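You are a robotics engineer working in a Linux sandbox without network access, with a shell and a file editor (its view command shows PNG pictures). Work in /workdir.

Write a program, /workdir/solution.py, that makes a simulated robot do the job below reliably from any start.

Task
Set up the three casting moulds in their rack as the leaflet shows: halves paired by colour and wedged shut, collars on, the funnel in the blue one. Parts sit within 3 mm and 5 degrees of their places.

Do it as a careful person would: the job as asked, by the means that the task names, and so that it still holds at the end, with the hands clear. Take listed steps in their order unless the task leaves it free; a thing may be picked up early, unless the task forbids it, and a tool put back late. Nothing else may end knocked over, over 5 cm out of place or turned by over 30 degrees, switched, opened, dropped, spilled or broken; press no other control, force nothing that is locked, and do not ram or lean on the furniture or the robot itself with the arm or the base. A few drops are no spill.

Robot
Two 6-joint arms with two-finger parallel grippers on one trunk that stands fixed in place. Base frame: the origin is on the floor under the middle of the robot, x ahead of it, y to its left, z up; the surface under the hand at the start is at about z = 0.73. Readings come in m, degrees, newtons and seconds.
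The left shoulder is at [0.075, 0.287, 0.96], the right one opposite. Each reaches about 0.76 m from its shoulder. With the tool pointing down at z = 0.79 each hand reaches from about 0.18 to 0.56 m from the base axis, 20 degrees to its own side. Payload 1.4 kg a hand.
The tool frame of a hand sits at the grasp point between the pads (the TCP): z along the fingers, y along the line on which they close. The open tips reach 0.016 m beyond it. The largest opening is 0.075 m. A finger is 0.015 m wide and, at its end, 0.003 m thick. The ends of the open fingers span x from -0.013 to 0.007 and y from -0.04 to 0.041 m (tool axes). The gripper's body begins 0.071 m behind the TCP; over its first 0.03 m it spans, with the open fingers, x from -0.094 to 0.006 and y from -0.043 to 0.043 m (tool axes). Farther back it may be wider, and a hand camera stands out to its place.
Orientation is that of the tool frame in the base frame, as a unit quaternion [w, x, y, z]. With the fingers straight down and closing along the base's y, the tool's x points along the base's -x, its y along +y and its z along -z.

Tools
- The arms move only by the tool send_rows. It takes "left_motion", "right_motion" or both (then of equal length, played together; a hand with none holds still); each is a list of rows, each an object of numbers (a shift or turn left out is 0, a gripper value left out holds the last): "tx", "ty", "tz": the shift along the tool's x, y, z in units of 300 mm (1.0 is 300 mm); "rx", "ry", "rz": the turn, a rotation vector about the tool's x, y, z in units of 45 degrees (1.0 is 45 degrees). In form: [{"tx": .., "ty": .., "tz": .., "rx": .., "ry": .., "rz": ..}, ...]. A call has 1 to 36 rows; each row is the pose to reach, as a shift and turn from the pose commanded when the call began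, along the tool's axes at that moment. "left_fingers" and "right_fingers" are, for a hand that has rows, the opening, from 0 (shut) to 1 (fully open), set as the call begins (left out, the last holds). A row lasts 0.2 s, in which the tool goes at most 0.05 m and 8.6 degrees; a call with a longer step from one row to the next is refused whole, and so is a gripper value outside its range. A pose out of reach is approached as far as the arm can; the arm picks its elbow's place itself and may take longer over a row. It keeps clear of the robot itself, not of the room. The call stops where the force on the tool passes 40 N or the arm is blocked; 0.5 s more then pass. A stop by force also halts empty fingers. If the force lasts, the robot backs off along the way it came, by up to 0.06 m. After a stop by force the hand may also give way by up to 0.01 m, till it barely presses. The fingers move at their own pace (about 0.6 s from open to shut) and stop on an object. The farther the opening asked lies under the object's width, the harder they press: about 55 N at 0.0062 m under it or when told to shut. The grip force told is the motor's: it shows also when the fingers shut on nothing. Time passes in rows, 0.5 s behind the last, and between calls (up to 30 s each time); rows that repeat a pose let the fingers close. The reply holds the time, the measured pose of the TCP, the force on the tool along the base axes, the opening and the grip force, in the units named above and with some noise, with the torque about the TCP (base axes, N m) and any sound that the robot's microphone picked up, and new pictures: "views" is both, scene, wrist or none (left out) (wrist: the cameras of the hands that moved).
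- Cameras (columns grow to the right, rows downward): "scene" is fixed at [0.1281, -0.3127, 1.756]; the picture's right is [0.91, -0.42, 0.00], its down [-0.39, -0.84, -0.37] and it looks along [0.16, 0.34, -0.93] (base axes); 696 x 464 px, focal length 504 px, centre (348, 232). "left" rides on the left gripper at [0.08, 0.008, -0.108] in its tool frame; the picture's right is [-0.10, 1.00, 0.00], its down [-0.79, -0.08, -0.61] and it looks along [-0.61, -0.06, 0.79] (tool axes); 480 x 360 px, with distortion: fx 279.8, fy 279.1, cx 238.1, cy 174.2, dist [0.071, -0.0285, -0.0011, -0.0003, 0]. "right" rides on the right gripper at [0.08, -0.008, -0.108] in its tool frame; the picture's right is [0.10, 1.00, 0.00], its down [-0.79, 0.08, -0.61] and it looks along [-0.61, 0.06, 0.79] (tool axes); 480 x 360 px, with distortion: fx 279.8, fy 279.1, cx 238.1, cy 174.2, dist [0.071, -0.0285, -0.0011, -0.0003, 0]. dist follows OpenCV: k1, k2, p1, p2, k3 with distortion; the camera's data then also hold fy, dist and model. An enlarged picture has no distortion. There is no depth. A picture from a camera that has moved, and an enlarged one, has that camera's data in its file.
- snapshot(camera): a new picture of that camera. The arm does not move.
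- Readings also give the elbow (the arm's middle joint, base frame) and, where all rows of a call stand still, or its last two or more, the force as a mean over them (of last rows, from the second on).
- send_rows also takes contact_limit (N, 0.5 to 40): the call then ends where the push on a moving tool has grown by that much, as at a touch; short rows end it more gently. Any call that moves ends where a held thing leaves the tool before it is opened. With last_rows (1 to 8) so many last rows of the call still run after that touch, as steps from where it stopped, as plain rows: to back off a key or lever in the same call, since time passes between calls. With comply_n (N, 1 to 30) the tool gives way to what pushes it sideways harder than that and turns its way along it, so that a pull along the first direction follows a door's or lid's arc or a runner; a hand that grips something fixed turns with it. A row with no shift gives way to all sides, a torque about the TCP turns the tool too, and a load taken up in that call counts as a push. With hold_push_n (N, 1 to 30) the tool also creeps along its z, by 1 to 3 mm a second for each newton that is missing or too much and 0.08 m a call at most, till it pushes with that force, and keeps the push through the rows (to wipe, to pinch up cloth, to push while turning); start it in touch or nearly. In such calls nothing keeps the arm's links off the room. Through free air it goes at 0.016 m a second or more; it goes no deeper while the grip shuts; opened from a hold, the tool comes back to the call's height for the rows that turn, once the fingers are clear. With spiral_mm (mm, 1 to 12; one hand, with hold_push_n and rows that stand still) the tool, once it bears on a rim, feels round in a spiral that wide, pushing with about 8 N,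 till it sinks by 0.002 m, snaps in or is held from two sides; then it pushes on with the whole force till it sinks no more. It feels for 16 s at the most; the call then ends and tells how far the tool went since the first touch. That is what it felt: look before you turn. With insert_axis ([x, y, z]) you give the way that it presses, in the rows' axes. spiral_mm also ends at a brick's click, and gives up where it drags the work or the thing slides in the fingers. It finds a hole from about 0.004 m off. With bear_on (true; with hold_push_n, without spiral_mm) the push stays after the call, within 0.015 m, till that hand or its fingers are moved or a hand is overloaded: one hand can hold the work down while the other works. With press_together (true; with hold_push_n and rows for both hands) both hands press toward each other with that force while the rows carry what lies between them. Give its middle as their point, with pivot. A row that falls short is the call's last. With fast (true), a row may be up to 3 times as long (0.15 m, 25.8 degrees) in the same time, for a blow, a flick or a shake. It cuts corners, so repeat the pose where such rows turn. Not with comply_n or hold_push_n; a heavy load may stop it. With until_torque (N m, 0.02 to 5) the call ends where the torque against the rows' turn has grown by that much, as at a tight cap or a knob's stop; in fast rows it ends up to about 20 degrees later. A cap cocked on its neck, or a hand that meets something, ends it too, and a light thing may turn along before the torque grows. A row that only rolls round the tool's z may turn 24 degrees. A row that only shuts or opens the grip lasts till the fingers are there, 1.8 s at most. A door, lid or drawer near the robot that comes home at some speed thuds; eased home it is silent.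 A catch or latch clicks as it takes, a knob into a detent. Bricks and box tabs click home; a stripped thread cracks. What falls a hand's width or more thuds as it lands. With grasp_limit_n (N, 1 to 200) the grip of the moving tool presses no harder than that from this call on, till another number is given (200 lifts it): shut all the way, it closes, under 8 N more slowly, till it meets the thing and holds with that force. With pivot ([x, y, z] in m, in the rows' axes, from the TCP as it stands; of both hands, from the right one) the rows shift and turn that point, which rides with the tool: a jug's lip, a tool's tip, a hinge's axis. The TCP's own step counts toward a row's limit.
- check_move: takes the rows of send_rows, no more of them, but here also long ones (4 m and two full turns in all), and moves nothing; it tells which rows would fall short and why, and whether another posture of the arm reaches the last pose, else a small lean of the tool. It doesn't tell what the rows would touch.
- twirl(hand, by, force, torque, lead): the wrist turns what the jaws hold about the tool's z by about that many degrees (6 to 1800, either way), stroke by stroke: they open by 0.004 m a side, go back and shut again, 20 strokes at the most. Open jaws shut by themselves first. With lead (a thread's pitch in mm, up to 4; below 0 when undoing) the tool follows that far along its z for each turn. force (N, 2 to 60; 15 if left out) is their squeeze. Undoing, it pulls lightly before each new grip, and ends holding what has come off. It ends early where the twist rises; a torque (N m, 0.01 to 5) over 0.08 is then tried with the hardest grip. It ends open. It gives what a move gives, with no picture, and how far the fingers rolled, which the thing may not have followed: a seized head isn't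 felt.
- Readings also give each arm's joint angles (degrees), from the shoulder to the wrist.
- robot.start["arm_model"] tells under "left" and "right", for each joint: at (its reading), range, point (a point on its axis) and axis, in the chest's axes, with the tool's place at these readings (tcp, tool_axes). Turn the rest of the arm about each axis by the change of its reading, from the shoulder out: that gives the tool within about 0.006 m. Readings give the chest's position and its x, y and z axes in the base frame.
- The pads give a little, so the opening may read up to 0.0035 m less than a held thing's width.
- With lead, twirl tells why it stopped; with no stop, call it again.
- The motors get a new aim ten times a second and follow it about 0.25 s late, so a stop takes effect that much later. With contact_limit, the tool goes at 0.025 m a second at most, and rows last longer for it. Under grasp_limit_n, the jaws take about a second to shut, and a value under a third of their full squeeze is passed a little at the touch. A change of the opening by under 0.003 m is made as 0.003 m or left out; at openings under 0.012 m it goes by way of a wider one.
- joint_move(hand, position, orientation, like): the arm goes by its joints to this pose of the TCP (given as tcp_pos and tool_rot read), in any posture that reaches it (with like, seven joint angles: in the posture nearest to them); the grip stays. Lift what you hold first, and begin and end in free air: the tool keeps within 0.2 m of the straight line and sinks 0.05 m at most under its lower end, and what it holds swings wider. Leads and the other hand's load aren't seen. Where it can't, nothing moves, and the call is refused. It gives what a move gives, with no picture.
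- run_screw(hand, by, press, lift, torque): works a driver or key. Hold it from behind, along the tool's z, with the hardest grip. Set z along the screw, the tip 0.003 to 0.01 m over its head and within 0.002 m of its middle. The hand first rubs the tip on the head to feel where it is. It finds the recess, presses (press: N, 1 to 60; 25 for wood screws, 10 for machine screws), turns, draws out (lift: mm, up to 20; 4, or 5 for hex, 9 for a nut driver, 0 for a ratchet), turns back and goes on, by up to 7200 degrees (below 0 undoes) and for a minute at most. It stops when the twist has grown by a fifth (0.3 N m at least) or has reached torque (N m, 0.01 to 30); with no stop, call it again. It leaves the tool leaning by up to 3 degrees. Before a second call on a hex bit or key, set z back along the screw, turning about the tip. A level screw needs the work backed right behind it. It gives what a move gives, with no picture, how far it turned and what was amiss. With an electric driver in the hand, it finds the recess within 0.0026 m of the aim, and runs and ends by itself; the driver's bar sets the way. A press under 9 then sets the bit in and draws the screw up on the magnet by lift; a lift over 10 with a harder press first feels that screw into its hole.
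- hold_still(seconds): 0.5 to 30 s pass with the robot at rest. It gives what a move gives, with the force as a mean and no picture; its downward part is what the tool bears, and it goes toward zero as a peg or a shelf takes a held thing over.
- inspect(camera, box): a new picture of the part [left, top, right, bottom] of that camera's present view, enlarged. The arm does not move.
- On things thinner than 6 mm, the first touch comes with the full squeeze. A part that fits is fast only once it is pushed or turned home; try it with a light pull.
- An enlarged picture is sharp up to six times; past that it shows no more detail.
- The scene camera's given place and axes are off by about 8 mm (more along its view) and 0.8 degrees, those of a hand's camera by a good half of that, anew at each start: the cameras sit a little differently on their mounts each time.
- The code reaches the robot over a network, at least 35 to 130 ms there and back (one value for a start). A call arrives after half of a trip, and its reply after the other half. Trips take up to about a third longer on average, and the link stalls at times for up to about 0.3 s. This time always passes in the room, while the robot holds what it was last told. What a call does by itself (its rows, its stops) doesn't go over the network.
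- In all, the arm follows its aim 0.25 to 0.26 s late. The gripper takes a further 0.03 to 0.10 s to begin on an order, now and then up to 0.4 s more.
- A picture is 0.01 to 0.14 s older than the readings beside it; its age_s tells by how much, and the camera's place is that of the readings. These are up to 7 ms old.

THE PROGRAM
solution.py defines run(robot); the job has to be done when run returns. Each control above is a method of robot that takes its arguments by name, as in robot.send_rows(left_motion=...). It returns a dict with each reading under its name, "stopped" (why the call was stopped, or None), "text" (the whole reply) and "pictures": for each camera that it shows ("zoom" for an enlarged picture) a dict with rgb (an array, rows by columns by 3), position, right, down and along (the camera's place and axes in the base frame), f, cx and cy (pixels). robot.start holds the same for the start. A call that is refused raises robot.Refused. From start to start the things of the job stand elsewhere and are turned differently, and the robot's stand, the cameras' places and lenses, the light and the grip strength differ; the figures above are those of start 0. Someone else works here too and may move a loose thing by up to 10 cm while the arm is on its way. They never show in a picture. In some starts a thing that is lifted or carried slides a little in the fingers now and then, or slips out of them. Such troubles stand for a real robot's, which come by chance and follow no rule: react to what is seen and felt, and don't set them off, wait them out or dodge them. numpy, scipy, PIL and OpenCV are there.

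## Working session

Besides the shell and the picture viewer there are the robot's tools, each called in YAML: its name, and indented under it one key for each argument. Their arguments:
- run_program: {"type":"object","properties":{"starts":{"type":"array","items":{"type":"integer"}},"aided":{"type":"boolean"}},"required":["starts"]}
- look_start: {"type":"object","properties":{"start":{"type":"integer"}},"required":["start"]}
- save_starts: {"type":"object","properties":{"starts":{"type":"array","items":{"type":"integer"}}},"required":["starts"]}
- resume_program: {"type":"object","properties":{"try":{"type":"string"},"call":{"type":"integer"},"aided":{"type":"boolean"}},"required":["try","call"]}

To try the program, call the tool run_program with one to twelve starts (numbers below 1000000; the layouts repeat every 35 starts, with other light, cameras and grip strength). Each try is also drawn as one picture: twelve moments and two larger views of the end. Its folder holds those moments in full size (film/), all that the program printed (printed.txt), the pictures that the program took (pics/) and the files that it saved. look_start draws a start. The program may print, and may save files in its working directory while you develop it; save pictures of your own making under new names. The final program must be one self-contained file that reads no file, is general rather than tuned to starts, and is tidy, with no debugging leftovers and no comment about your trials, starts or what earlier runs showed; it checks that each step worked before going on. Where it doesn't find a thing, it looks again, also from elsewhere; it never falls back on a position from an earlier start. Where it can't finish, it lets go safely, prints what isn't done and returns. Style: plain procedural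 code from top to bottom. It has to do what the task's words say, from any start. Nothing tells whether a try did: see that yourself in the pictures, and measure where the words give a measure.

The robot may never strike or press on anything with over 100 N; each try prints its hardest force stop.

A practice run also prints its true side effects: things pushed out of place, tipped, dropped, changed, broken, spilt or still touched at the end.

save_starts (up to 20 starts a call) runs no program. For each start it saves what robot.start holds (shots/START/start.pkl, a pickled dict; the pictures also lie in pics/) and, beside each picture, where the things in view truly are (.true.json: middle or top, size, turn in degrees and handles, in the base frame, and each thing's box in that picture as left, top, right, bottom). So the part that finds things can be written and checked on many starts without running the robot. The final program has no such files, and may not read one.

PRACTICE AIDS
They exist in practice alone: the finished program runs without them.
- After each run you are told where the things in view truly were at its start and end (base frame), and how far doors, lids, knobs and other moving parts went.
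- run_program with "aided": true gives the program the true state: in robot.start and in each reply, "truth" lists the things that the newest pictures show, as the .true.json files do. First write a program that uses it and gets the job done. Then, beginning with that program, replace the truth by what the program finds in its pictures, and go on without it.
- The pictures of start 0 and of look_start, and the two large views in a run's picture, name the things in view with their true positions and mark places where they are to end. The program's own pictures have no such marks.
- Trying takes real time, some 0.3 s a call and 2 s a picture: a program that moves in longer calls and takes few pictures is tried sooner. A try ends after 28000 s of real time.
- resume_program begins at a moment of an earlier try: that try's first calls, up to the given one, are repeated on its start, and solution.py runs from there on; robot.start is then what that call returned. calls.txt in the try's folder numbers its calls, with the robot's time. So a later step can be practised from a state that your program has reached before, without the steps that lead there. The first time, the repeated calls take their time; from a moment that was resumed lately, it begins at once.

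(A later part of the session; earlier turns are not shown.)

```bash
cd /workdir && cat src/p5_*.py
```

```text
# ---------------------------------------------------------------- finding the bench, calibrating

ARM_BELIEF = belief([0.5] * 3, [0.003] * 3)
ARM_ERROR, CAMERA_ERROR = np.linalg.inv(belief([0.5] * 3, [0.002] * 3)), np.linalg.inv(belief([0.15] * 3, [0.0006] * 3))


def on_bench(pose):
    return inverse(S.bench.pose) @ pose


def middle_of(thing):
    return place_of(thing.pose, SHAPES[thing.kind].middle)


def hand_view(hand, picture):
    tool = tool_now(hand)
    own = [moved_solid(tool, body) for body in hand_solids(S.opening[hand])]
    view = make_view(picture, tool @ S.mount[hand], own + TRUNK)
    view.hand, view.tool, view.bench = hand, tool, None
    if held_by(hand):
        S.held.pose = tool @ S.held.grip
    return view


def calibrate_mount(hand, picture):
    """Finds where the camera sits on the hand from the outline of the open fingers."""
    nominal, fingers = camera_mount(hand), finger_outline()
    view = make_view(picture, nominal)
    starts = slide_shape(view, fingers, shift(*np.outer(nominal[:3, 2], np.arange(-0.014, 0.015, 0.002))), 33, stride=2)
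    fits = [fit_shape(view, fingers, pose, belief([0.4] * 3, [0.005] * 3), reaches=(12, 8, 5, 3, 2, 2), expected=np.eye(4))
            for _, pose in starts[:6]]
    best = max(fits, key=lambda fit: fit.support, default=NO_FIT)
    if best.support > S.mount_support[hand]:
        S.mount[hand], S.mount_support[hand] = inverse(best.pose) @ nominal, best.support


def search_bench(view):
    """Looks for the rack anywhere in a picture, starting from pairs of its colour patches."""
    level = S.table + 0.012
    spots = [(y, point_on_level(view, pixel, level + 0.062)) for colour, y in SLOTS.items()
             for pixel, _ in blobs(view.colours[colour] > 0.6, 25)[:8]]
    poses = []
    for y1, first in spots:
        for y2, second in spots:
            if y1 > y2 and abs(length(first - second) / (y1 - y2) - 1) < 0.15:
                yaw = np.degrees(np.arctan2(*(first - second)[1::-1])) - 90
                poses += [shift(*first) @ turn("z", yaw + extra) @ shift(0.047, -y1, -0.062) for extra in (-4, 0, 4)]
    if not poses:
        return NO_FIT
    return find_shape(view, SHAPES["bench"], np.array(poses), 24, belief([3] * 3, [0.015] * 3), tries=6)


def fit_bench(view):
    """The bench as it appears in a picture; the search is wide while the arm is not calibrated."""
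    halves = [step.part for step in S.steps if step.firm and step.kind == "half"]
    form, pose, blockers = SimpleNamespace(**vars(SHAPES["bench"])), S.bench.pose, surroundings(S.bench, *halves)
    for half in halves:
        seat = shift(0, np.clip(on_bench(half.pose)[1, 3] - half.step.pose[1, 3], -0.001, 0.001)) @ half.step.pose
        form.edges = np.vstack([form.edges, moved_edges(seat, SHAPES["half"].edges[::2])])
        form.solids = form.solids + [moved_solid(seat, SHAPES["half"].solids[0])]
    if sum(sighting.hand == view.hand for sighting in S.sightings) >= 3:
        starts = [pose] + [start for _, start in slide_shape(view, form, pose[None], 9, blockers, 3, 0.0)]
        fit = max([fit_shape(view, form, start, ARM_BELIEF, blockers, expected=pose) for start in starts], key=evidence)
        if fit.support > 0.5 or fit.count < 200:
            return fit
    poses = np.array([shift(z=z) @ pose @ turn("z", yaw) for yaw in range(-4, 5, 2) for z in (-0.008, 0, 0.008)])
    return find_shape(view, form, poses, 48, belief([3] * 3, [0.015] * 3), blockers, expected=pose)


def spread_at(spread, lever):
    """The covariance of a pose, given about one point, about the point that lies a lever further on."""
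    carry = np.eye(6)
    carry[3:, :3] = np.cross(np.eye(3), lever).T
    return carry @ spread @ carry.T


def calibration_misfit(x, bench):
    """Weighted errors of all sightings of the bench, for joint offsets x[:12] and a bench moved by x[12:]."""
    middle, errors = SHAPES["bench"].middle, [x / np.repeat((2.5, 10, 0.05), (12, 1, 3))]
    bench = bench @ shift(*x[13:]) @ turn("z", x[12])
    for offset, hand in zip((x[:6], x[6:12]), SIDE):
        own = [sighting for sighting in S.sightings if sighting.hand == hand]
        if own:
            q, seen, weights = (np.array([getattr(sighting, name) for sighting in own]) for name in ("q", "bench", "weight"))
            seen = tool_at(hand, q + offset) @ S.mount[hand] @ seen
            error = np.c_[to_vector(seen @ inverse(bench))[:, :3], place_of(seen, middle) - place_of(bench, middle)]
            errors.append((weights @ error[..., None]).ravel())
    return np.concatenate(errors + [[(bench[2, 3] + TABLE_Z - S.table) / 0.004]])


def calibrate_arms(view, fit):
    """Adds a sighting of the bench, then refits the joint offsets and the place of the bench to all of them."""
    lever = place_of(fit.pose, SHAPES["bench"].middle) - view.camera[:3, 3]
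    spread = 4 * np.linalg.inv(fit.information) + 1.5 * spread_at(CAMERA_ERROR, lever)
    S.sightings.append(SimpleNamespace(hand=view.hand, q=joints_now(view.hand) - S.offset[view.hand],
                                       bench=inverse(view.camera) @ fit.pose, weight=np.linalg.inv(np.linalg.cholesky(spread))))
    x = np.r_[S.offset["left"], S.offset["right"], np.zeros(4)]
    for _ in range(3):
        error = calibration_misfit(x, S.bench.pose)
        slope = np.array([calibration_misfit(x + step, S.bench.pose) - error for step in np.eye(16) * 1e-5]).T / 1e-5
        weight = 1 / (1 + (error / 3) ** 2) ** 0.5
        x = x - np.linalg.solve((slope.T * weight) @ slope, (slope.T * weight) @ error)
    S.offset = {"left": x[:6], "right": x[6:12]}
    bench = S.bench.pose @ shift(*x[13:]) @ turn("z", x[12])
    for thing in filter(None, S.parts + [S.leaflet]):
        thing.pose = bench @ on_bench(thing.pose)
    S.bench.pose = bench


def take_view(hand, picture):
    """Turns a picture into a view; view.bench is the bench as it appears there, if it does."""
    view = hand_view(hand, picture)
    fit = fit_bench(view) if S.bench else search_bench(view)
    glimpse = S.leaflet and fit.support > 0.6 and fit.count > 35
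    if fit.support > 0.5 and fit.tint > 0.6 and fit.count > (100 if S.bench else 200):
        if S.bench is None:
            S.bench = SimpleNamespace(kind="bench", pose=shift(*fit.pose[:2, 3], S.table - TABLE_Z) @ turn("z", heading(fit.pose)))
        seen = inverse(view.camera) @ fit.pose
        calibrate_arms(view, fit)
        view = hand_view(hand, picture)
        view.bench = view.camera @ seen
    elif glimpse:
        view.bench = fit.pose
    if view.bench is not None:
        view.bench_spread = np.linalg.inv(fit.information / 4 + ARM_BELIEF)
    return view


# ---------------------------------------------------------------- finding the parts

GROUNDS = [(FLOOR_Z, (-0.03, BACK_X, -0.15, 0.15)), (0.0, BOARD), (TABLE_Z, (-9, 9, -9, 9))]
LEVEL, LEANING = belief((0.5, 0.5, 20), (0.02, 0.02, 0.001)), belief([15] * 3, [0.015] * 3)


def foot_of(form, pose):
    corners = transform(pose, form.corners)
    return corners[corners[:, 2] < corners[:, 2].min() + 0.003].mean(0)


def resting(view, form, pose, grounds=GROUNDS):
    """The pose moved along its line of sight until it rests in the rack, on the board or on the table."""
    sight = place_of(pose, form.middle) - view.camera[:3, 3]
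    for level, (x0, x1, y0, y1) in grounds:
        drop = S.bench.pose[2, 3] + level - transform(pose, form.corners)[:, 2].min()
        moved = shift(*sight * drop / min(sight[2], -0.02)) @ pose
        x, y, _ = place_of(inverse(S.bench.pose), foot_of(form, moved))
        if x0 < x < x1 and y0 < y < y1:
            break
    return moved


def leaning_belief(form, pose):
    """A leaning part may be turned any way, but its foot stays on the ground."""
    height = np.r_[np.cross(foot_of(form, pose) - place_of(pose, form.middle), (0, 0, 1)), 0, 0, 1]
    return LEANING + np.outer(height, height) / 0.0015 ** 2


def search_leaflet(view):
    """Keeps the best fit of the leaflet so far, and counts the views that agree on it."""
    form, blockers = SHAPES["leaflet"], surroundings(S.leaflet)
    poses = [S.bench.pose @ shift(x, y, TABLE_Z) @ turn("z", yaw)
             for x in (0.14, 0.19) for y in np.arange(-0.16, 0.17, 0.04) for yaw in range(-12, 13, 4)]
    fits = [fit_shape(view, form, resting(view, form, pose), LEVEL, blockers, (12, 8, 5, 3, 2))
            for _, pose in slide_shape(view, form, np.array(poses), 21, blockers)[:6]]
    fit = max(fits, key=evidence, default=NO_FIT)
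    if fit.score > 0.65 and fit.count > 45 and np.linalg.inv(fit.information + LEVEL)[3:, 3:].trace() < 0.004 ** 2:
        same = S.leaflet and length(fit.pose[:3, 3] - S.leaflet.pose[:3, 3]) < 0.012
        if not S.leaflet or evidence(fit) > S.leaflet.evidence:
            S.leaflet = SimpleNamespace(kind="leaflet", pose=fit.pose, evidence=evidence(fit), sure=same)
        S.leaflet.sure = S.leaflet.sure or same


def ledges_at(view, pixel):
    """The tops of the rack's walls and of the moulds on which a thing that shows at a pixel may lie."""
    ledges = [(0.07, (BACK_X, 0.056, -0.155, 0.155)), (0.062, (-0.056, -0.0355, -0.155, 0.155))]
    ledges += [(MOULD_Z, (FRONT_X, BACK_X, y - 0.029, y + 0.029)) for colour, y in SLOTS.items() if step_of("back half", colour).part]
    spots = [place_of(inverse(S.bench.pose), point_on_level(view, pixel, S.bench.pose[2, 3] + level + 0.015)) for level, _ in ledges]
    return [(level, box) for (level, box), spot in zip(ledges, spots) if (abs(spot[:2] - np.mean([box[::2], box[1::2]], 0))
                                                                           < np.subtract(box[1::2], box[::2]) / 2 + 0.02).all()]


def search_part(view, kind, pixel, blockers, grounds):
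    """Tries every way in which a part can lie near a pixel; gives the best fit and the belief behind it."""
    form, found = SHAPES[kind], []
    height = S.bench.pose[2, 3] + (0.0 if grounds is GROUNDS else grounds[0][0])
    for rest in form.rests:
        spot = point_on_level(view, pixel, height + 1.6 * place_of(rest, form.middle)[2])
        scale = view.focal[0] / length(spot - view.camera[:3, 3])
        reach = int(0.8 * length(form.corners - form.middle).max() * scale)
        poses = shift(*spot[:2], height) @ turn("z", np.arange(0, 360, 12)) @ rest
        if form.axial and abs(rest[2, 2]) > 0.99:
            poses = shift(z=np.array([-0.012, 0, 0.012])) @ poses[0]
        found += slide_shape(view, form, poses, reach, blockers, max(2, round(2e-3 * scale)))[:3]
    starts = [pose for _, pose in sorted(found, key=lambda item: -item[0])[:7]]
    level = max([fit_shape(view, form, resting(view, form, pose, grounds), LEVEL, blockers) for pose in starts], key=evidence, default=NO_FIT)
    if 0.3 < level.score < 0.72:
        leaning = max([fit_shape(view, form, pose, LEANING, blockers, (10, 8, 5, 5, 3, 2, 2)) for pose in starts], key=evidence)
        if leaning.score > level.score + 0.13:
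            pose = resting(view, form, leaning.pose, grounds)
            prior = leaning_belief(form, pose)
            leaning = fit_shape(view, form, pose, prior, blockers, (4, 3, 2, 2))
            if leaning.score > level.score + 0.1 and evidence(leaning) > evidence(level):
                return leaning, prior, kind
    return level, LEVEL, kind


def clues(view):
    """Masks of the pixels that may belong to a part, with the kinds of part that they suggest."""
    palest = view.smooth.min(-1)
    width = int(0.075 * view.focal[0] / (view.camera[2, 3] - S.table)) | 1
    ground = cv2.morphologyEx(palest, cv2.MORPH_OPEN, np.ones((width, width)))
    return [(view.colours[STRIPE] > 0.6, ["half"]), (view.colours[RED] > 0.6, ["funnel", "wedge"]),
            (view.colours[BROWN] > 0.6, ["wedge"]), ((view.colours[WHITE] > 0.5) & (palest > 1.22 * ground + 8), ["collar", "half"])]


def is_clear_fit(fit):
    return fit.score > 0.53 and fit.weakest > 0.42 and fit.share > 0.5 and evidence(fit) > 8


def is_match(fit):
    """Enough for a part that is expected there; in shade its colour may be lost."""
    return fit.score > 0.45 or fit.support > 0.6


def note_sighting(view, part, fit):
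    """Records where a part was seen from, and the colour of its stripe."""
    part.misses, part.seen_in, part.fit = 0, view.number, fit
    if is_clear_fit(fit) and all(length(eye - view.camera[:3, 3]) > 0.06 for eye in part.eyes):
        part.eyes.append(view.camera[:3, 3])
    inside = (fit.seen.colours[:, 0] == STRIPE) & (fit.seen.signs[:, 0] > 0)
    pixels = fit.seen.pixels[inside] + 1.5 * fit.seen.normals[inside]
    for colour in SLOTS:
        part.votes[colour] += colour_at(view, colour, pixels).sum()


def can_rest(kind, pose):
    return any(abs(pose[2, 2] - rest[2, 2]) < 0.05 if SHAPES[kind].axial else pose[2, :3] @ rest[2, :3] > 0.998
               for rest in SHAPES[kind].rests)


def new_part(kind, fit, prior):
    """merits tell how the part's look-alike poses compare with this one; spread is the pose's covariance."""
    merits = np.array([0.0 if can_rest(kind, fit.pose @ twin) or not can_rest(kind, fit.pose) else -99 for twin in SHAPES[kind].twins])
    spread = np.linalg.inv(prior + np.linalg.inv(9 * np.linalg.inv(fit.information + np.eye(6)) + ARM_ERROR))
    return SimpleNamespace(kind=kind, pose=fit.pose, spread=spread, merits=merits, eyes=[], votes=dict.fromkeys(SLOTS, 0.0),
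                           step=None, checks=0, penalties=np.zeros(2 * len(GRASPS[kind].tools)))


def overlaps(part, solids):
    middle = SHAPES[part.kind].middle
    core = transform(part.pose, middle + 0.7 * (outer_points(part.kind) - middle))
    return ball_gaps(core, 0.0, solids) < -0.001


def find_new_parts(view):
    """Explains the coloured patches that no known part accounts for well."""
    shaky = [part for part in S.parts if (not is_sure(part) if part.step else
                                          part.misses or part.seen_in == view.number and part.fit.score < 0.58)]
    labels = [moved_solid(S.bench.pose, prism(rectangle(-0.056, -0.04, 0.031, 0.062), y - 0.025, y + 0.025)) for y in SLOTS.values()]
    matched = [SimpleNamespace(kind=part.kind, pose=part.fit.pose) for part in S.parts if part.seen_in == view.number and part.fit.score > 0.7]
    known = outline_mask(view, view.blockers + surroundings(S.bench, *shaky) + solids_of(matched) + labels, 3)
    for mask, kinds in clues(view):
        for pixel, area in blobs(cv2.erode((mask & ~known).astype(np.uint8), np.ones((2, 2))), 12)[:10]:
            spot = point_on_level(view, pixel, S.bench.pose[2, 3] + 0.03)
            x, y, _ = place_of(inverse(S.bench.pose), spot)
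            distance = length(spot - view.camera[:3, 3])
            on_table = -0.3 < x < (0.32 if S.leaflet else BOARD[1]) and abs(y) < 0.56 and distance < 0.65
            if known[int(pixel[1]), int(pixel[0])] or not on_table or not 0.006 < np.sqrt(area) * distance / view.focal[0] < 0.12:
                continue
            solids = surroundings(*shaky)
            choices = [GROUNDS] + [[ledge] for ledge in ledges_at(view, pixel) if S.upset]
            fit, prior, kind = max([search_part(view, kind, pixel, solids, grounds) for kind in kinds for grounds in choices],
                                   key=lambda item: evidence(item[0]))
            if not is_clear_fit(fit) or (prior is not LEVEL and fit.score < 0.62):
                continue
            part = new_part(kind, fit, prior)
            rivals = [other for other in shaky if overlaps(part, solids_of([other]))]
            if overlaps(part, solids) or any(not other.misses and evidence(other.fit) + 6 > evidence(fit) for other in rivals):
                continue
            note_sighting(view, part, fit)
            forget(*rivals)
            S.parts.append(part)
            known |= outline_mask(view, solids_of([part]), 3)


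def refit(view, part, expected, spread, reach=9):
    """The best fit of a part near an expected pose, with more starts along a direction in which that is uncertain."""
    form, prior, blockers = SHAPES[part.kind], np.linalg.inv(spread), surroundings(part)
    sizes, directions = np.linalg.eigh(spread[3:, 3:])
    extra = [shift(*directions[:, 2] * np.sqrt(sizes[2]) * side) @ expected for side in (-1, 1, 2) if sizes[2] > 0.006 ** 2]
    starts = [expected] + [pose for _, pose in slide_shape(view, form, np.array([expected] + extra), reach, blockers, 2)]
    return max([fit_shape(view, form, pose, prior, blockers, (6, 4, 3, 2, 2), expected) for pose in starts], key=evidence)


def in_rack(points):
    x, y, _ = transform(inverse(S.bench.pose), points).T
    return (abs(x) < 0.06) & (abs(y) < 0.16)


def track(view, part):
    """Updates a known part from a view, as a Kalman filter does, and drops it when it is plainly gone."""
    form, drift, error, spread = SHAPES[part.kind], np.eye(4), ARM_ERROR, part.spread
    if view.bench is not None and in_rack([middle_of(part)]):
        drift = view.bench @ inverse(S.bench.pose)
        error = spread_at(view.bench_spread, middle_of(part) - middle_of(S.bench)) + CAMERA_ERROR
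    seen = edges_in_view(view, form, drift @ part.pose, in_the_way(view, view.blockers + surroundings(part), form, part.pose))
    if len(seen.points) < 20 or seen.share < (0.2 if part.step else 0.45) or length(middle_of(part) - view.camera[:3, 3]) > 0.6:
        return
    if not part.step:
        spread = spread + np.diag(np.r_[0, 0, np.radians(2), 0.0015, 0.0015, 0] ** 2)
    fits = [refit(view, part, drift @ part.pose @ twin, spread + error) if merit > -40 else NO_FIT
            for twin, merit in zip(form.twins, part.merits)]
    best = 0
    if any(is_clear_fit(fit) for fit in fits):
        part.merits += [max(evidence(fit), 0) for fit in fits]
        best = part.merits.argmax()
        part.merits = part.merits[np.arange(len(fits)) ^ best] - part.merits[best]
        part.pose = part.pose @ form.twins[best]
    fit = fits[best]
    _tracked(view, part, fit, seen)  # dbg
    if is_match(fit) and (part.step or fit.weakest > 0.25):
        distrust, prior = 6 + 40 * ramp(fit.score, 0.7, 0.45), np.linalg.inv(spread + error)
        gain = spread @ np.linalg.inv(spread + error + distrust * np.linalg.inv(fit.information + np.eye(6)))
        change = change_between(part.pose, inverse(drift) @ fit.pose, form.middle)
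        measured = change + np.linalg.solve(fit.information + np.eye(6), prior @ change)
        part.pose, part.spread = nudged(part.pose, form.middle, gain @ measured), spread - gain @ spread
        note_sighting(view, part, fit)
    elif not part.step or len(seen.points) > 30:
        part.misses += 2 if fit.support < 0.35 and seen.share > 0.7 else 1
        if part.misses >= min(len(part.eyes), 2) and not part.step:
            forget(part)


def forget(*parts):
    """Drops parts that are not where they were; the survey will look round their last places first."""
    S.parts = [part for part in S.parts if not any(part is other for other in parts)]
    for part in parts:
        if part.step:
            reopen(part.step)
        S.interest += 3 * (length((transform(S.bench.pose, CELLS) - middle_of(part))[:, :2]) < 0.14)


def fit_held(view):
    """Measures how the part sits between the fingers; it may have slid or swung there."""
    part, form = S.held, SHAPES[S.held.kind]
    fit = refit(view, part, part.pose, np.linalg.inv(belief((1, 3, 1), (0.003, 0.001, 0.003), view.tool)), 12)
    if fit.support < 0.6 and fit.share > 0.45:
        slides = np.outer(-view.tool[2, :3] * (1, 0, 1), (0.014, 0.028))
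        moves = np.concatenate([shift(z=np.array([0, 0.008])), turn("x", (-10, 10)), shift(*slides)])
        poses = view.tool @ turn("y", np.arange(-60, 61, 6))[:, None] @ moves @ part.grip
        prior = belief((4, 10, 4), (0.008, 0.0015, 0.008), view.tool)
        swung = find_shape(view, form, poses.reshape(-1, 4, 4), 30, prior, surroundings(part), 5)
        if swung.score > max(0.55, fit.support + 0.12) and swung.count > max(30, 0.6 * fit.count):
            fit = swung
    _held(view, fit)  # dbg
    if is_match(fit):
        part.pose, part.grip, part.seen_in = fit.pose, inverse(view.tool) @ fit.pose, view.number


def look(hand, picture=None):
    """Takes a picture with a hand's camera and updates all that it shows."""
    picture = picture or S.robot.snapshot(camera=hand)["pictures"][hand]
    if S.mount_support[hand] < 0.9 and S.opening[hand] > OPEN - 0.001 and not S.held:
        calibrate_mount(hand, picture)
    view = S.last_view[hand] = take_view(hand, picture)
    view.number = S.views = S.views + 1
    if held_by(hand):
        fit_held(view)
    if S.bench:
        if not (S.leaflet and S.leaflet.sure):
            search_leaflet(view)
        for part in sorted(S.parts, key=lambda part: length(middle_of(part) - view.camera[:3, 3])):
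            if part is not S.held:
                track(view, part)
        if not S.held:
            find_new_parts(view)
    return view


# ---------------------------------------------------------------- looking around

CELLS = np.array([(x, y, 0.012) for x in np.arange(-0.24, 0.29, 0.025) for y in np.arange(-0.5, 0.51, 0.025)])
ON_BOARD = (abs(CELLS[:, 1]) < BOARD[3]) & (CELLS[:, 0] > BOARD[0]) & (CELLS[:, 0] < BOARD[1])


def would_show(hand, tool, points, solids):
    """How well a hand's camera would show each point from a tool pose, from 0 to 1."""
    view = SimpleNamespace(**{**vars(S.last_view[hand]), "camera": tool @ S.mount[hand]})
    pixels, depth = project(view, points)
    shows = in_frame(view, pixels, 35) & (depth > 0.05)
    fingers = np.zeros(len(points), bool)
    fingers[shows] = S.finger_mask[hand][pixels[shows, 1].astype(int), pixels[shows, 0].astype(int)]
    shows &= ~fingers
    shows[shows] = ~hidden(solids, points[shows], view.camera[:3, 3])
    return shows * ramp(length(points - view.camera[:3, 3]), 0.65, 0.3)


def look_at(points, weights, hands=tuple(SIDE), distances=(0.24, 0.45), solids=None):
    """Looks from the posture that shows the most of these weighted points; tells how well each showed."""
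    options, count = [], 500
    solids = TRUNK + surroundings() if solids is None else solids
    for hand in hands:
        draw = S.random.uniform
        targets = points[S.random.choice(len(points), count, p=weights / weights.sum())]
        tools = turn("z", draw(-150, 150, count)) @ turn("y", draw(-55, 25, count) * draw(0, 1, count)) @ turn("x", draw(-20, 20, count)) @ DOWN
        cameras = tools @ S.mount[hand]
        sights = cameras[:, :3, :3] @ unit(np.array([0, -0.33, 1]))
        tools[:, :3, 3] = targets - sights * draw(*distances, (count, 1)) - cameras[:, :3, 3]
        q = joints_for(hand, tools)
        q = q[(joint_room(as_read(hand, q)) > 6) & (sights[:, 2] < -0.45) & (abs(place_of(on_bench(tools), (0, 0, 0))[:, 1]) < 0.45)]
        q = q[arm_gaps(hand, q, OPEN, obstacles() + [moved_solid(S.bench.pose, LOOSE_ZONE)]) > 0.025] if len(q) else q
        for posture in q[:40]:
            shown = would_show(hand, tool_at(hand, posture), points, solids)
            options.append((shown @ weights / (200 + joint_distance(posture, joints_now(hand))), hand, posture, shown))
    for gain, hand, posture, shown in sorted(options, key=lambda option: -option[0])[:3]:
        try:
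            travel(hand, posture, OPEN)
        except Trouble as trouble:
            print(trouble)
            continue
        look(hand)
        return shown
    return np.zeros(len(points))


def look_at_part(part):
    """Looks at a part from close by, and from another side than before."""
    points = transform(part.pose, outer_points(part.kind)) + (0, 0, 0.002)
    look_at(points, np.ones(len(points)), distances=(0.2, 0.33), solids=TRUNK + surroundings(part))


def colour_of(half):
    colour = max(half.votes, key=half.votes.get)
    return colour if half.votes[colour] > max(12, 0.6 * sum(half.votes.values())) else None


def is_sure(part):
    if part.step:
        return part.step.firm or part.misses < 3
    return len(part.eyes) >= 2 and part.merits[1:].max(initial=-99) < (-20 if part.checks < 4 else 1)


def is_complete(kind):
    return sum(part.kind == kind and is_sure(part) for part in S.parts) >= COUNTS[kind]


def survey(kinds, limit):
    """Looks over the board and the table until all parts of these kinds are known for sure."""
    for _ in range(limit):
        missing = [kind for kind in kinds if not is_complete(kind)]
        doubtful = [part for part in S.parts if part.kind in missing and not is_sure(part) and part.checks < 4]
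        if not missing:
            S.interest = np.where(ON_BOARD, 0.1, 0.03)
            return
        if doubtful:
            doubtful[0].checks += 1
            look_at_part(doubtful[0])
        else:
            S.interest *= 1 - 0.9 * look_at(transform(S.bench.pose, CELLS), S.interest)


def get_bearings():
    """Finds the bench and the leaflet, and calibrates both arms on the bench."""
    for hand in SIDE:
        look(hand, S.robot.start["pictures"][hand])
    for swing in (0, -25, 15, -50):
        for hand in SIDE:
            send(hand, [OVERVIEW + (swing, 0, 0, 0, 0, swing)] * 2)
            view = look(hand)
            S.finger_mask[hand] = outline_mask(view, view.blockers[:-len(TRUNK)], 20)
            send(hand, [OVERVIEW])
        if S.bench:
            break
    else:
        raise Trouble("the rack was not found")
    rack = [(x, y, 0.075) for x in (-0.05, 0.05) for y in (-0.15, 0, 0.15)]
    sheet = [(x, y, z) for x, z in ((0.14, 0.01), (0.2, 0.12)) for y in np.arange(-0.35, 0.36, 0.05)]
    for hand in SIDE:
        for _ in range(6):
            if sum(sighting.hand == hand for sighting in S.sightings) < 4:
                look_at(transform(S.bench.pose, rack), np.ones(len(rack)), [hand])
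        for _ in range(3):
            if not (S.leaflet and S.leaflet.sure):
                look_at(transform(S.bench.pose, sheet), np.ones(len(sheet)), [hand], (0.35, 0.6), TRUNK)
```

```bash
cd /workdir && cat src/p6_*.py
```

```text
# ---------------------------------------------------------------- choosing grasps

PAD, FINGERTIP = (-0.001, 0, 0.006), (0.004, 0, 0.0153)
PLAY_ROOM, STANDOFF, SHORT_RUN, REGRASP = 0.016, 0.1, 0.04, 3.0
TIPS_DOWN = turn("y", np.arange(-30, 31, 10)) @ DOWN @ shift(*-np.array(FINGERTIP))
ANY_LEAN = (turn("z", np.arange(0, 360, 15))[:, None, None] @ turn("x", (-15, 0, 15))[:, None] @ TIPS_DOWN).reshape(-1, 4, 4)
PUSH_OPENING, PUSH_GAP = 0.022, 0.012
ASKEW = np.array([-6, 6, -12, 12, -18, 18, -24, 24])
SQUEEZE = {"half": 35, "wedge": 30, "collar": 20, "funnel": 12}


def opening_for(width):
    return min(width + PLAY_ROOM, OPEN)


def grasp_set(kind, families):
    """Tool poses in a part's frame.  A family is: the turn of the closing line, the width, and pad places with
    their costs.  A wedge that the camera sees end-on could swing unnoticed, so that costs more."""
    tools, widths, costs = [], [], []
    for line, width, pads in families:
        for number, (*pad, cost) in enumerate(pads):
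            for flip in (0,) if SHAPES[kind].axial else (0, 180):
                leans = turn("y", np.arange(-180, 180, 12) + 6 * (number % 2))
                poses = shift(*pad) @ line @ turn("z", flip) @ leans @ DOWN @ shift(*-np.array(PAD))
                balls = hand_balls(width + PLAY_ROOM)
                free = poses[ball_gaps(transform(poses, balls[:, :3]), balls[:, 3], SHAPES[kind].solids) > 0.005]
                sights = unit(place_of(free, camera_mount("left")[:3, 3] * (1, 0, 1)) - SHAPES[kind].middle)
                end_on = ramp(abs(sights[:, 0] + 0.08 * sights[:, 2]), 0.35, 0.2) * (abs(sights[:, 2]) > 0.9) * (kind == "wedge")
                tools, widths, costs = tools + list(free), widths + [width] * len(free), costs + list(cost + 2 * end_on)
    return SimpleNamespace(tools=np.array(tools), widths=np.array(widths), costs=np.array(costs))


ACROSS, THROUGH, LENGTHWISE = np.eye(4), turn("z", 90), turn("x", 90)
GRASPS = {
    "half": grasp_set("half", [
        (ACROSS, 0.058, [(0, 0, 0.066, 0), (-0.005, 0, 0.07, 0.1), (0, 0, 0.045, 0.3), (-0.01, 0, 0.081, 1.5), (0.01, 0, 0.081, 1.5)]),
        (THROUGH, 0.028, [(0, side * y, z, cost) for side in (-1, 1) for y, z, cost in
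                          ((0.021, 0.07, 2), (0.021, 0.045, 2), (0.023, 0.08, 2.5), (0.023, 0.08, 2.5), (0.027, 0.08, 8), (0.027, 0.08, 8))])]),
    "wedge": grasp_set("wedge", [
        (ACROSS, 0.04, [(-0.011, 0, 0.067, 0), (-0.009, 0, 0.06, 0.1), (-0.002, 0, 0.06, 0.5), (-0.002, 0, 0.066, 0.5),
                        (-0.001, 0, 0.05, 0.6), (0.001, 0, 0.038, 1), (-0.014, 0, 0.06, 0.5), (-0.013, 0, 0.045, 1)]),
        (THROUGH, 0.015, [(-0.0075, y, 0.052, 2) for y in (-0.01, 0.01)]),
        (LENGTHWISE, 0.07, [(x, y, 0.035, 4) for x in (0.005, -0.012) for y in (-0.008, 0.008)])]),
    "collar": grasp_set("collar", [(ACROSS, 0.039, [(0, 0, 0.0205, 0), (0, 0, 0.0235, 0.3)])]),
    "funnel": grasp_set("funnel", [(ACROSS, 0.056, [(0, 0, 0.053, 0), (0, 0, 0.053, 0.1)])]),
}


def same_poses(kind, pose):
    """All poses that come to the same for a part."""
    return pose @ turn("z", np.arange(0, 360, 15) if SHAPES[kind].axial else [0])


def reach_room(hand, q):
    """Degrees left to the joint stops and to the stretched arm."""
    return np.minimum(joint_room(as_read(hand, q)), np.nan_to_num(q[..., 2] - 20) / 2)


def free_run(hand, tool, way, opening, solids):
    """How far, up to the standoff, the tool can go from a pose in a direction."""
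    distances = np.linspace(SHORT_RUN - 0.015, STANDOFF, 6)
    q = joints_for(hand, shift(*np.outer(way, distances)) @ tool)
    fine = (reach_room(hand, q) > 1.5) & (arm_gaps(hand, np.nan_to_num(q), opening, solids) > 0.0)
    return distances[max(0, np.r_[fine, False].argmin() - 1)]


def access_costs(hand, grasps, poses, solids, least_gap):
    """The cost of each grasp of a part at each pose, with the way in and the lift; infinite if there is no room.
    Outside the rack a short way in and a short lift will do."""
    tools = poses[:, None] @ grasps.tools
    costs, deep = np.full(tools.shape[:2], np.inf), in_rack(poses[:, :3, 3])
    for width in np.unique(grasps.widths):
        chosen = np.array(np.nonzero((grasps.widths == width) & (tools[..., 2, 2] < -0.1)))
        cost = 0.5 * (np.degrees(np.arccos(np.clip(-tools[tuple(chosen)][:, 2, 2], -1, 1))) / 45) ** 2
        room, gap = np.full(len(cost), 90.0), np.ones(len(cost))
        for lift, back, play in ((0, 0, 1), (0, SHORT_RUN, 1), (SHORT_RUN, 0, 0), (0, 0, 0), (0, STANDOFF, 1), (STANDOFF, 0, 0)):
            q = joints_for(hand, shift(z=lift) @ tools[tuple(chosen)] @ shift(z=-back))
            rooms, gaps = reach_room(hand, q), np.full(len(q), -1.0)
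            if (rooms > 2).any():
                gaps[rooms > 2] = arm_gaps(hand, q[rooms > 2], opening_for(width) if play else width, solids)
            fine = gaps > least_gap
            keep = fine | (max(lift, back) == STANDOFF) & ~(deep[chosen[0]] & (lift > 0))
            cost, room, gap = cost + 0.7 * ~fine, np.where(fine, np.minimum(room, rooms), room), np.where(fine, np.minimum(gap, gaps), gap)
            chosen, cost, room, gap = chosen[:, keep], cost[keep], room[keep], gap[keep]
        costs[tuple(chosen)] = cost + ramp(room, 14, 2) + 2 * ramp(gap, 0.012, 0.0) ** 2
    return costs


def best_access(grasps, places, solids, least_gap, hands=tuple(SIDE)):
    """For each place (a set of poses with extra costs) and each grasp of either hand: the least cost and its pose."""
    poses = np.concatenate([place.poses for place in places])
    costs = np.hstack([access_costs(hand, grasps, poses, solids, least_gap) for hand in hands])
    costs += np.concatenate([place.costs * np.ones(len(place.poses)) for place in places])[:, None]
    blocks = np.split(costs, np.cumsum([len(place.poses) for place in places])[:-1])
    return np.array([block.min(0) for block in blocks]), np.array([block.argmin(0) for block in blocks])


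def things_on_board(but):
    return solids_of([part for part in S.parts if part is not but]) + solids_of([S.bench])[:-1]


def free_spots(part):
    """Points of the board with room round them for a part, the roomiest first."""
    spots, chosen = np.array([(x, y, 0.02) for x in np.arange(-0.16, 0.09, 0.01) for y in np.arange(-0.37, 0.38, 0.01)]), []
    room = ball_gaps(transform(S.bench.pose, spots)[:, None], 0.0, things_on_board(part), 0.07) - 0.01 * abs(spots[:, 1])
    for _ in range(10):
        chosen.append(spots[room.argmax(), :2])
        room[length(spots[:, :2] - chosen[-1]) < 0.09] = -1
    return chosen


def waysides(part):
    """Free places where a part can be put down, to be taken again in another way or by the other hand."""
    form, others = SHAPES[part.kind], solids_of([other for other in S.parts if other is not part])
    alike = [number for number, rest in enumerate(form.rests) if rest[2, :3] @ part.pose[2, :3] > 0.9]
    numbers = {"half": {0, *alike}, "wedge": {1, 2}, "collar": {0, 1, *alike}, "funnel": {1, 2}}[part.kind]
    poses = []
    for spot in free_spots(part):
        for rest in (form.rests[number] for number in sorted(numbers)):
            yaws = [0] if form.axial and abs(rest[2, 2]) > 0.99 else np.arange(0, 360, 30)
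            poses += list(S.bench.pose @ shift(*spot) @ turn("z", yaws) @ rest)
    holders = {"wedge": [shift(HOLDER_X, y) @ turn("z", yaw) @ shift(0.0038) for y in (-0.075, 0, 0.075) for yaw in (0, 180)],
               "funnel": [shift(*RING) @ shift(z=0.001)]}.get(part.kind, [])
    tops = [shift(JOINT_X, y, MOULD_Z) @ turn("z", yaw) @ shift(*rest[:2, 2] * 0.003) @ rest for colour, y in SLOTS.items()
            for yaw in range(0, 360, 15) for rest in form.rests[1:3] if part.kind == "wedge" and step_of("front half", colour).done]
    places = []
    for group, solids in ((poses, things_on_board(part)), ([S.bench.pose @ pose for pose in holders], others),
                          ([S.bench.pose @ pose for pose in tops], solids_of([x for x in S.parts if x is not part and x.kind != "half"]))):
        gaps = ball_gaps(transform(np.array(group), outer_points(part.kind)), 0.0, solids) if group else []
        places += [SimpleNamespace(poses=same_poses(part.kind, pose), costs=ramp(gap, 0.025, 0.01) + 0.5 * (pose[2, 2] < 0.99))
                   for pose, gap in zip(group, gaps) if gap > 0.01]
    return places


def entries(part, tight):
    """The ways to bring the open fingers round a part, in its frame.  Where it is tight, they may come in off the
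    middle or askew, and push the part into line as they close."""
    tools = GRASPS[part.kind].tools
    if not tight or SHAPES[part.kind].axial:
        return tools[None]
    spare = (np.minimum(GRASPS[part.kind].widths + PLAY_ROOM, OPEN) - GRASPS[part.kind].widths) / 2
    pads, up = shift(*place_of(tools, PAD).T), part.pose[2, :3]
    askew = [pads @ from_vector(np.r_[up * np.radians(angle), 0, 0, 0]) @ inverse(pads) @ tools for angle in ASKEW]
    return np.array([tools, tools @ shift(0, -0.7 * spare), tools @ shift(0, 0.7 * spare), *askew])


def plan_move(part, goal, tight=False, without=()):
    """The first pick and place on the cheapest way to a goal: hand, grasp, where to put the part and the whole cost."""
    grasps, solids, least_gap = GRASPS[part.kind], obstacles(part, *without), 0.0 if tight else 0.002
    source, ways_in = SimpleNamespace(poses=same_poses(part.kind, part.pose), costs=0.0), entries(part, tight)
    first, taken = np.concatenate([best_access(SimpleNamespace(tools=tools, widths=grasps.widths), [source], solids, least_gap)
                                   for tools in ways_in], 1)
    first += np.r_[0, 2, 2, 1 + abs(ASKEW) / 3][:len(first), None]
    own, way_in = np.tile(grasps.costs, 2), first.argmin(0)
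    first = first.min(0) + own + part.penalties
    (last,), (put,) = best_access(grasps, [goal], solids, least_gap)
    to_go, via = last, np.full(len(last), -1)
    if np.isfinite(first).any() and (first + last).min() > first.min() + last.min() + REGRASP:
        places = waysides(part)
        between, chosen = best_access(grasps, places, solids, 0.003)
        for _ in range(3):
            onward = between + REGRASP + (between + own + to_go).min(1)[:, None]
            via, to_go = np.where(onward.min(0) < last, onward.argmin(0), -1), np.minimum(onward.min(0), last)
    i = (first + to_go).argmin()
    hand, grasp = list(SIDE)[i // len(grasps.tools)], i % len(grasps.tools)
    end = goal.poses[put[i]] if via[i] < 0 else places[via[i]].poses[chosen[via[i], i]]
    return SimpleNamespace(part=part, cost=(first + to_go)[i], hand=hand, number=i, grasp=grasps.tools[grasp], width=grasps.widths[grasp],
                           entry=ways_in[way_in[i], grasp], start=on_bench(source.poses[int(taken[way_in[i], i])]), end=on_bench(end),
                           final=via[i] < 0, legs=None)


def any_wayside(part, keep_free=None):
    """A goal that takes a part well away from where it is, and from another part that needs room."""
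    places = [place for place in waysides(part) if length(place.poses[0, :3, 3] - part.pose[:3, 3]) > 0.08]
    costs = [place.costs + S.random.rand() / 2 for place in places]
    if keep_free:
        costs += 20 * ramp(np.array([length(place.poses[0, :3, 3] - middle_of(keep_free)) for place in places]), 0.28, 0.1)
    return SimpleNamespace(poses=np.concatenate([place.poses for place in places]),
                           costs=np.repeat(costs, [len(place.poses) for place in places]))


def plan_touch(spots, solids, leans=ANY_LEAN, opening=0.0):
    """The hand and the pose about its fingertips with which it can best touch these spots; None if there is none."""
    options = []
    for hand in SIDE:
        q = joints_for(hand, shift(z=np.array([-0.004, 0.03, 0.06]))[:, None, None] @ shift(*np.transpose(spots))[:, None] @ leans)
        room = reach_room(hand, q).min((0, 1))
        gaps = arm_gaps(hand, np.nan_to_num(q), opening, solids).min((0, 1))
        costs = ramp(room, 14, 2) + 3 * ramp(gaps, 0.006, 0) - 4 * leans[:, 2, 2] ** 2 + 0.002 * joint_distance(q[2, 0], joints_now(hand))
        options += [(costs[i], hand, leans[i]) for i in np.flatnonzero((room > 2) & (gaps > 0.001))]
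    return min(options, key=lambda option: option[0])[1:] if options else None


def top_of(part):
    """The point of a part's upper side that lies over its middle."""
    middle, planes = middle_of(part), solids_of([part])[0].planes
    upper = planes[planes[:, 2] > 0.1]
    return middle + (0, 0, (-(upper[:, :3] @ middle + upper[:, 3]) / upper[:, 2]).min())


def behind(wedge):
    """The point from which the fingertips push a lying wedge by its thick end."""
    return np.r_[place_of(wedge.pose, (-0.009, 0, 0.07 + PUSH_GAP))[:2], S.bench.pose[2, 3] + 0.012]


def plan_push(wedge, way, solids):
    """The hand and its pose to push a lying wedge along a way with the fingertips spread; None if there is none."""
    spot, balls = behind(wedge), hand_balls(PUSH_OPENING)
    yaw = np.degrees(np.arctan2(wedge.pose[1, 2], wedge.pose[0, 2]))
    leans = (turn("z", (yaw, yaw + 180))[:, None] @ TIPS_DOWN).reshape(-1, 4, 4)
    gaps = ball_gaps(transform(shift(*spot - (0, 0, 0.005)) @ leans, balls[:, :3]), balls[:, 3], solids_of([wedge]))
    return plan_touch(spot + np.outer((0, 0.5, 1), way), solids, leans[gaps > 0.003], PUSH_OPENING)


def plan_slide(wedge):
    """A way to slide a lying wedge to where there is room to take it, or None.  The fingertips draw it along two
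    legs by its top; towards its thin end they would slip down the slope, so that way they push it instead."""
    cell, cells = 0.01, np.indices((25, 25)).reshape(2, -1).T - 12
    ways, uphill = np.c_[cells * cell, np.zeros(len(cells))], wedge.pose[:3, 2]
    outline = transform(wedge.pose, [(-0.004, y, z) for y in np.linspace(-0.02, 0.02, 5) for z in np.linspace(0, 0.07, 8)])
    outline[:, 2] = middle_of(wedge)[2] + 0.004
    gaps = ball_gaps(outline + ways[:, None], 0.0, things_on_board(wedge))
    x, y, _ = transform(inverse(S.bench.pose), middle_of(wedge) + ways).T
    free = (gaps > np.minimum(0.007, gaps[len(gaps) // 2] + 0.2 * length(ways)) - 0.002) & (abs(y) < BOARD[3] - 0.03)
    free &= (x > BOARD[0] + 0.03) & (x < BOARD[1] - 0.03)
    drawn, pushed = unit(ways) @ uphill > -0.2, unit(ways) @ uphill < -0.96
    ends = np.flatnonzero(free & (drawn | pushed) & (cells % 2 == 0).all(1) & (length(ways) > 0.025))
    if not len(ends):
        return None
    grasps, solids = GRASPS["wedge"], obstacles(wedge)
    costs = best_access(grasps, [SimpleNamespace(poses=shift(*ways[[i]].T) @ wedge.pose, costs=0.0) for i in ends], solids, 0.003)[0]
    costs = np.sort(costs + np.tile(grasps.costs, 2), 1)[:, :6].clip(max=6).mean(1) + 8 * length(ways[ends])
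    for end in ends[costs.argsort()][:min(12, (costs < 6).sum())]:
        shares = np.linspace(0, 1, 20)[:, None, None]
        passed = np.rint(np.concatenate([cells * shares, cells + (cells[end] - cells) * shares])).astype(int)
        clear = free[(passed + 12) @ (25, 1)].all(0)
        if pushed[end]:
            legs = ways[[end, end]] + 0.7 * PUSH_GAP * unit(ways[end])
            touch = clear[end] and plan_push(wedge, legs[1], solids)
        else:
            clear &= drawn & (unit(ways[end] - ways) @ uphill > -0.2)
            legs = ways[[np.where(clear, length(ways) + length(ways[end] - ways), np.inf).argmin(), end]]
            touch = clear.any() and plan_touch(top_of(wedge) + np.vstack([np.zeros(3), legs]), solids)
        if touch:
            return SimpleNamespace(part=wedge, hand=touch[0], lean=touch[1], legs=legs, pushed=pushed[end], way=ways[end])
    return None


# ---------------------------------------------------------------- the steps of the leaflet

def leaflet_steps():
    rows = [("back half", "half", BACK_X - 0.014, FLOOR_Z, 180), ("front half", "half", FRONT_X + 0.014, FLOOR_Z, 0),
            ("wedge", "wedge", FRONT_X, FLOOR_Z + 0.003, 0), ("collar", "collar", JOINT_X, MOULD_Z - 0.008, 0),
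            ("funnel", "funnel", JOINT_X, MOULD_Z - 0.002, 0)]
    return [SimpleNamespace(name=name, kind=kind, colour=colour, layer=layer, pose=shift(x, y, z) @ turn("z", yaw),
                            part=None, done=False, good=False, firm=False, presses=0, tries=0, redone=0)
            for layer, (name, kind, x, z, yaw) in enumerate(rows) for colour, y in SLOTS.items() if kind != "funnel" or colour == BLUE]


def step_of(name, colour):
    return next(step for step in S.steps if step.name == name and step.colour == colour)


def reopen(step):
    """Makes a step's part a loose one again, and with it what has been put on that mould since."""
    for other in S.steps:
        if other.part and (other is step or other.colour == step.colour and other.layer > max(step.layer, 1)):
            other.part.step, other.part, other.done, other.firm = None, None, False, False
    step.redone += 1


def goal_of(step):
    """Where the hand may let go.  A wedge is dropped the last bit, as the fingers do not pass the mould."""
    if step.kind == "wedge":
        heights = np.arange(0.004, 0.034, 0.003)
        return SimpleNamespace(poses=S.bench.pose @ shift(-0.001, 0, heights) @ step.pose, costs=60 * heights)
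    return SimpleNamespace(poses=same_poses(step.kind, S.bench.pose @ step.pose), costs=0.0)


def candidates(step):
    """The loose parts that may serve for a step.  A half whose stripe is hidden has the colour that is short."""
    loose = [part for part in S.parts if part.kind == step.kind and not part.step and is_sure(part)]
    if step.kind != "half":
        return loose
    named = [part for part in S.parts if part.kind == "half" and is_sure(part) and colour_of(part) == step.colour]
    unnamed = [part for part in loose if colour_of(part) is None]
    return [part for part in loose if colour_of(part) == step.colour] + (unnamed if len(named) < 2 and len(unnamed) == 1 else [])


def in_the_seat(step):
    """The loose parts that lie where a step's part has to go in."""
    room = transform(S.bench.pose @ shift(z=np.array([0.005, 0.03])) @ step.pose, outer_points(step.kind)).reshape(-1, 3)
    body = moved_solid(S.bench.pose @ step.pose, solid(SHAPES[step.kind].corners))
    loose = sorted([part for part in S.parts if not part.step and is_sure(part)], key=lambda part: -middle_of(part)[2])
    return [part for part in loose if ball_gaps(room, 0.0, solids_of([part])) < -0.001 or overlaps(part, [body])]


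def choose_move(step):
    """The best move towards a step.  Of two halves, the one that suits the front better is kept for it."""
    parts, blockers = candidates(step), in_the_seat(step)
    if blockers:
        parts = [part for part in parts if len(blockers) == 1 and part is blockers[0]]
    for tight in (False, True):
        moves = [plan_move(part, goal_of(step), tight) for part in parts]
        costs = np.array([move.cost for move in moves])
        if step.name == "back half" and len(parts) == 2:
            costs += [min(plan_move(part, goal_of(step_of("front half", step.colour))).cost, 20) for part in parts[::-1]]
        if np.isfinite(costs).any() and (tight or step.kind != "wedge" or moves[costs.argmin()].width < 0.06):
            return moves[costs.argmin()]
        for part in parts:
            lies = part.kind == "wedge" and abs(part.pose[2, 0]) > 0.97 and abs(on_bench(part.pose)[2, 3] - 0.004) < 0.009
            if not tight and lies and step.tries < 7 and (plan := plan_slide(part)):
                return plan
        for other, part in [(other, None) for other in blockers] or hindrances(step, parts, tight):
            move = plan_move(other, any_wayside(other, part), tight)
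            if np.isfinite(move.cost):
                move.final = False
                return move
    return None


def hindrances(step, parts, tight):
    """Yields the loose parts that are in the hand's way, each with the part that it keeps from its place."""
    for part in parts:
        others = [other for other in S.parts if other is not part and not other.step]
        move = plan_move(part, goal_of(step), tight, others)
        if np.isfinite(move.cost):
            tools = S.bench.pose @ np.array([move.start @ move.entry, move.end @ move.grasp])
            q = joints_for(move.hand, np.concatenate([tools, tools @ shift(z=-SHORT_RUN), shift(z=SHORT_RUN) @ tools]))
            gaps = [arm_gaps(move.hand, q, opening_for(move.width), solids_of([other])).min() for other in others]
            yield from [(others[i], part) for i in np.argsort(gaps) if gaps[i] < 0.004]
```

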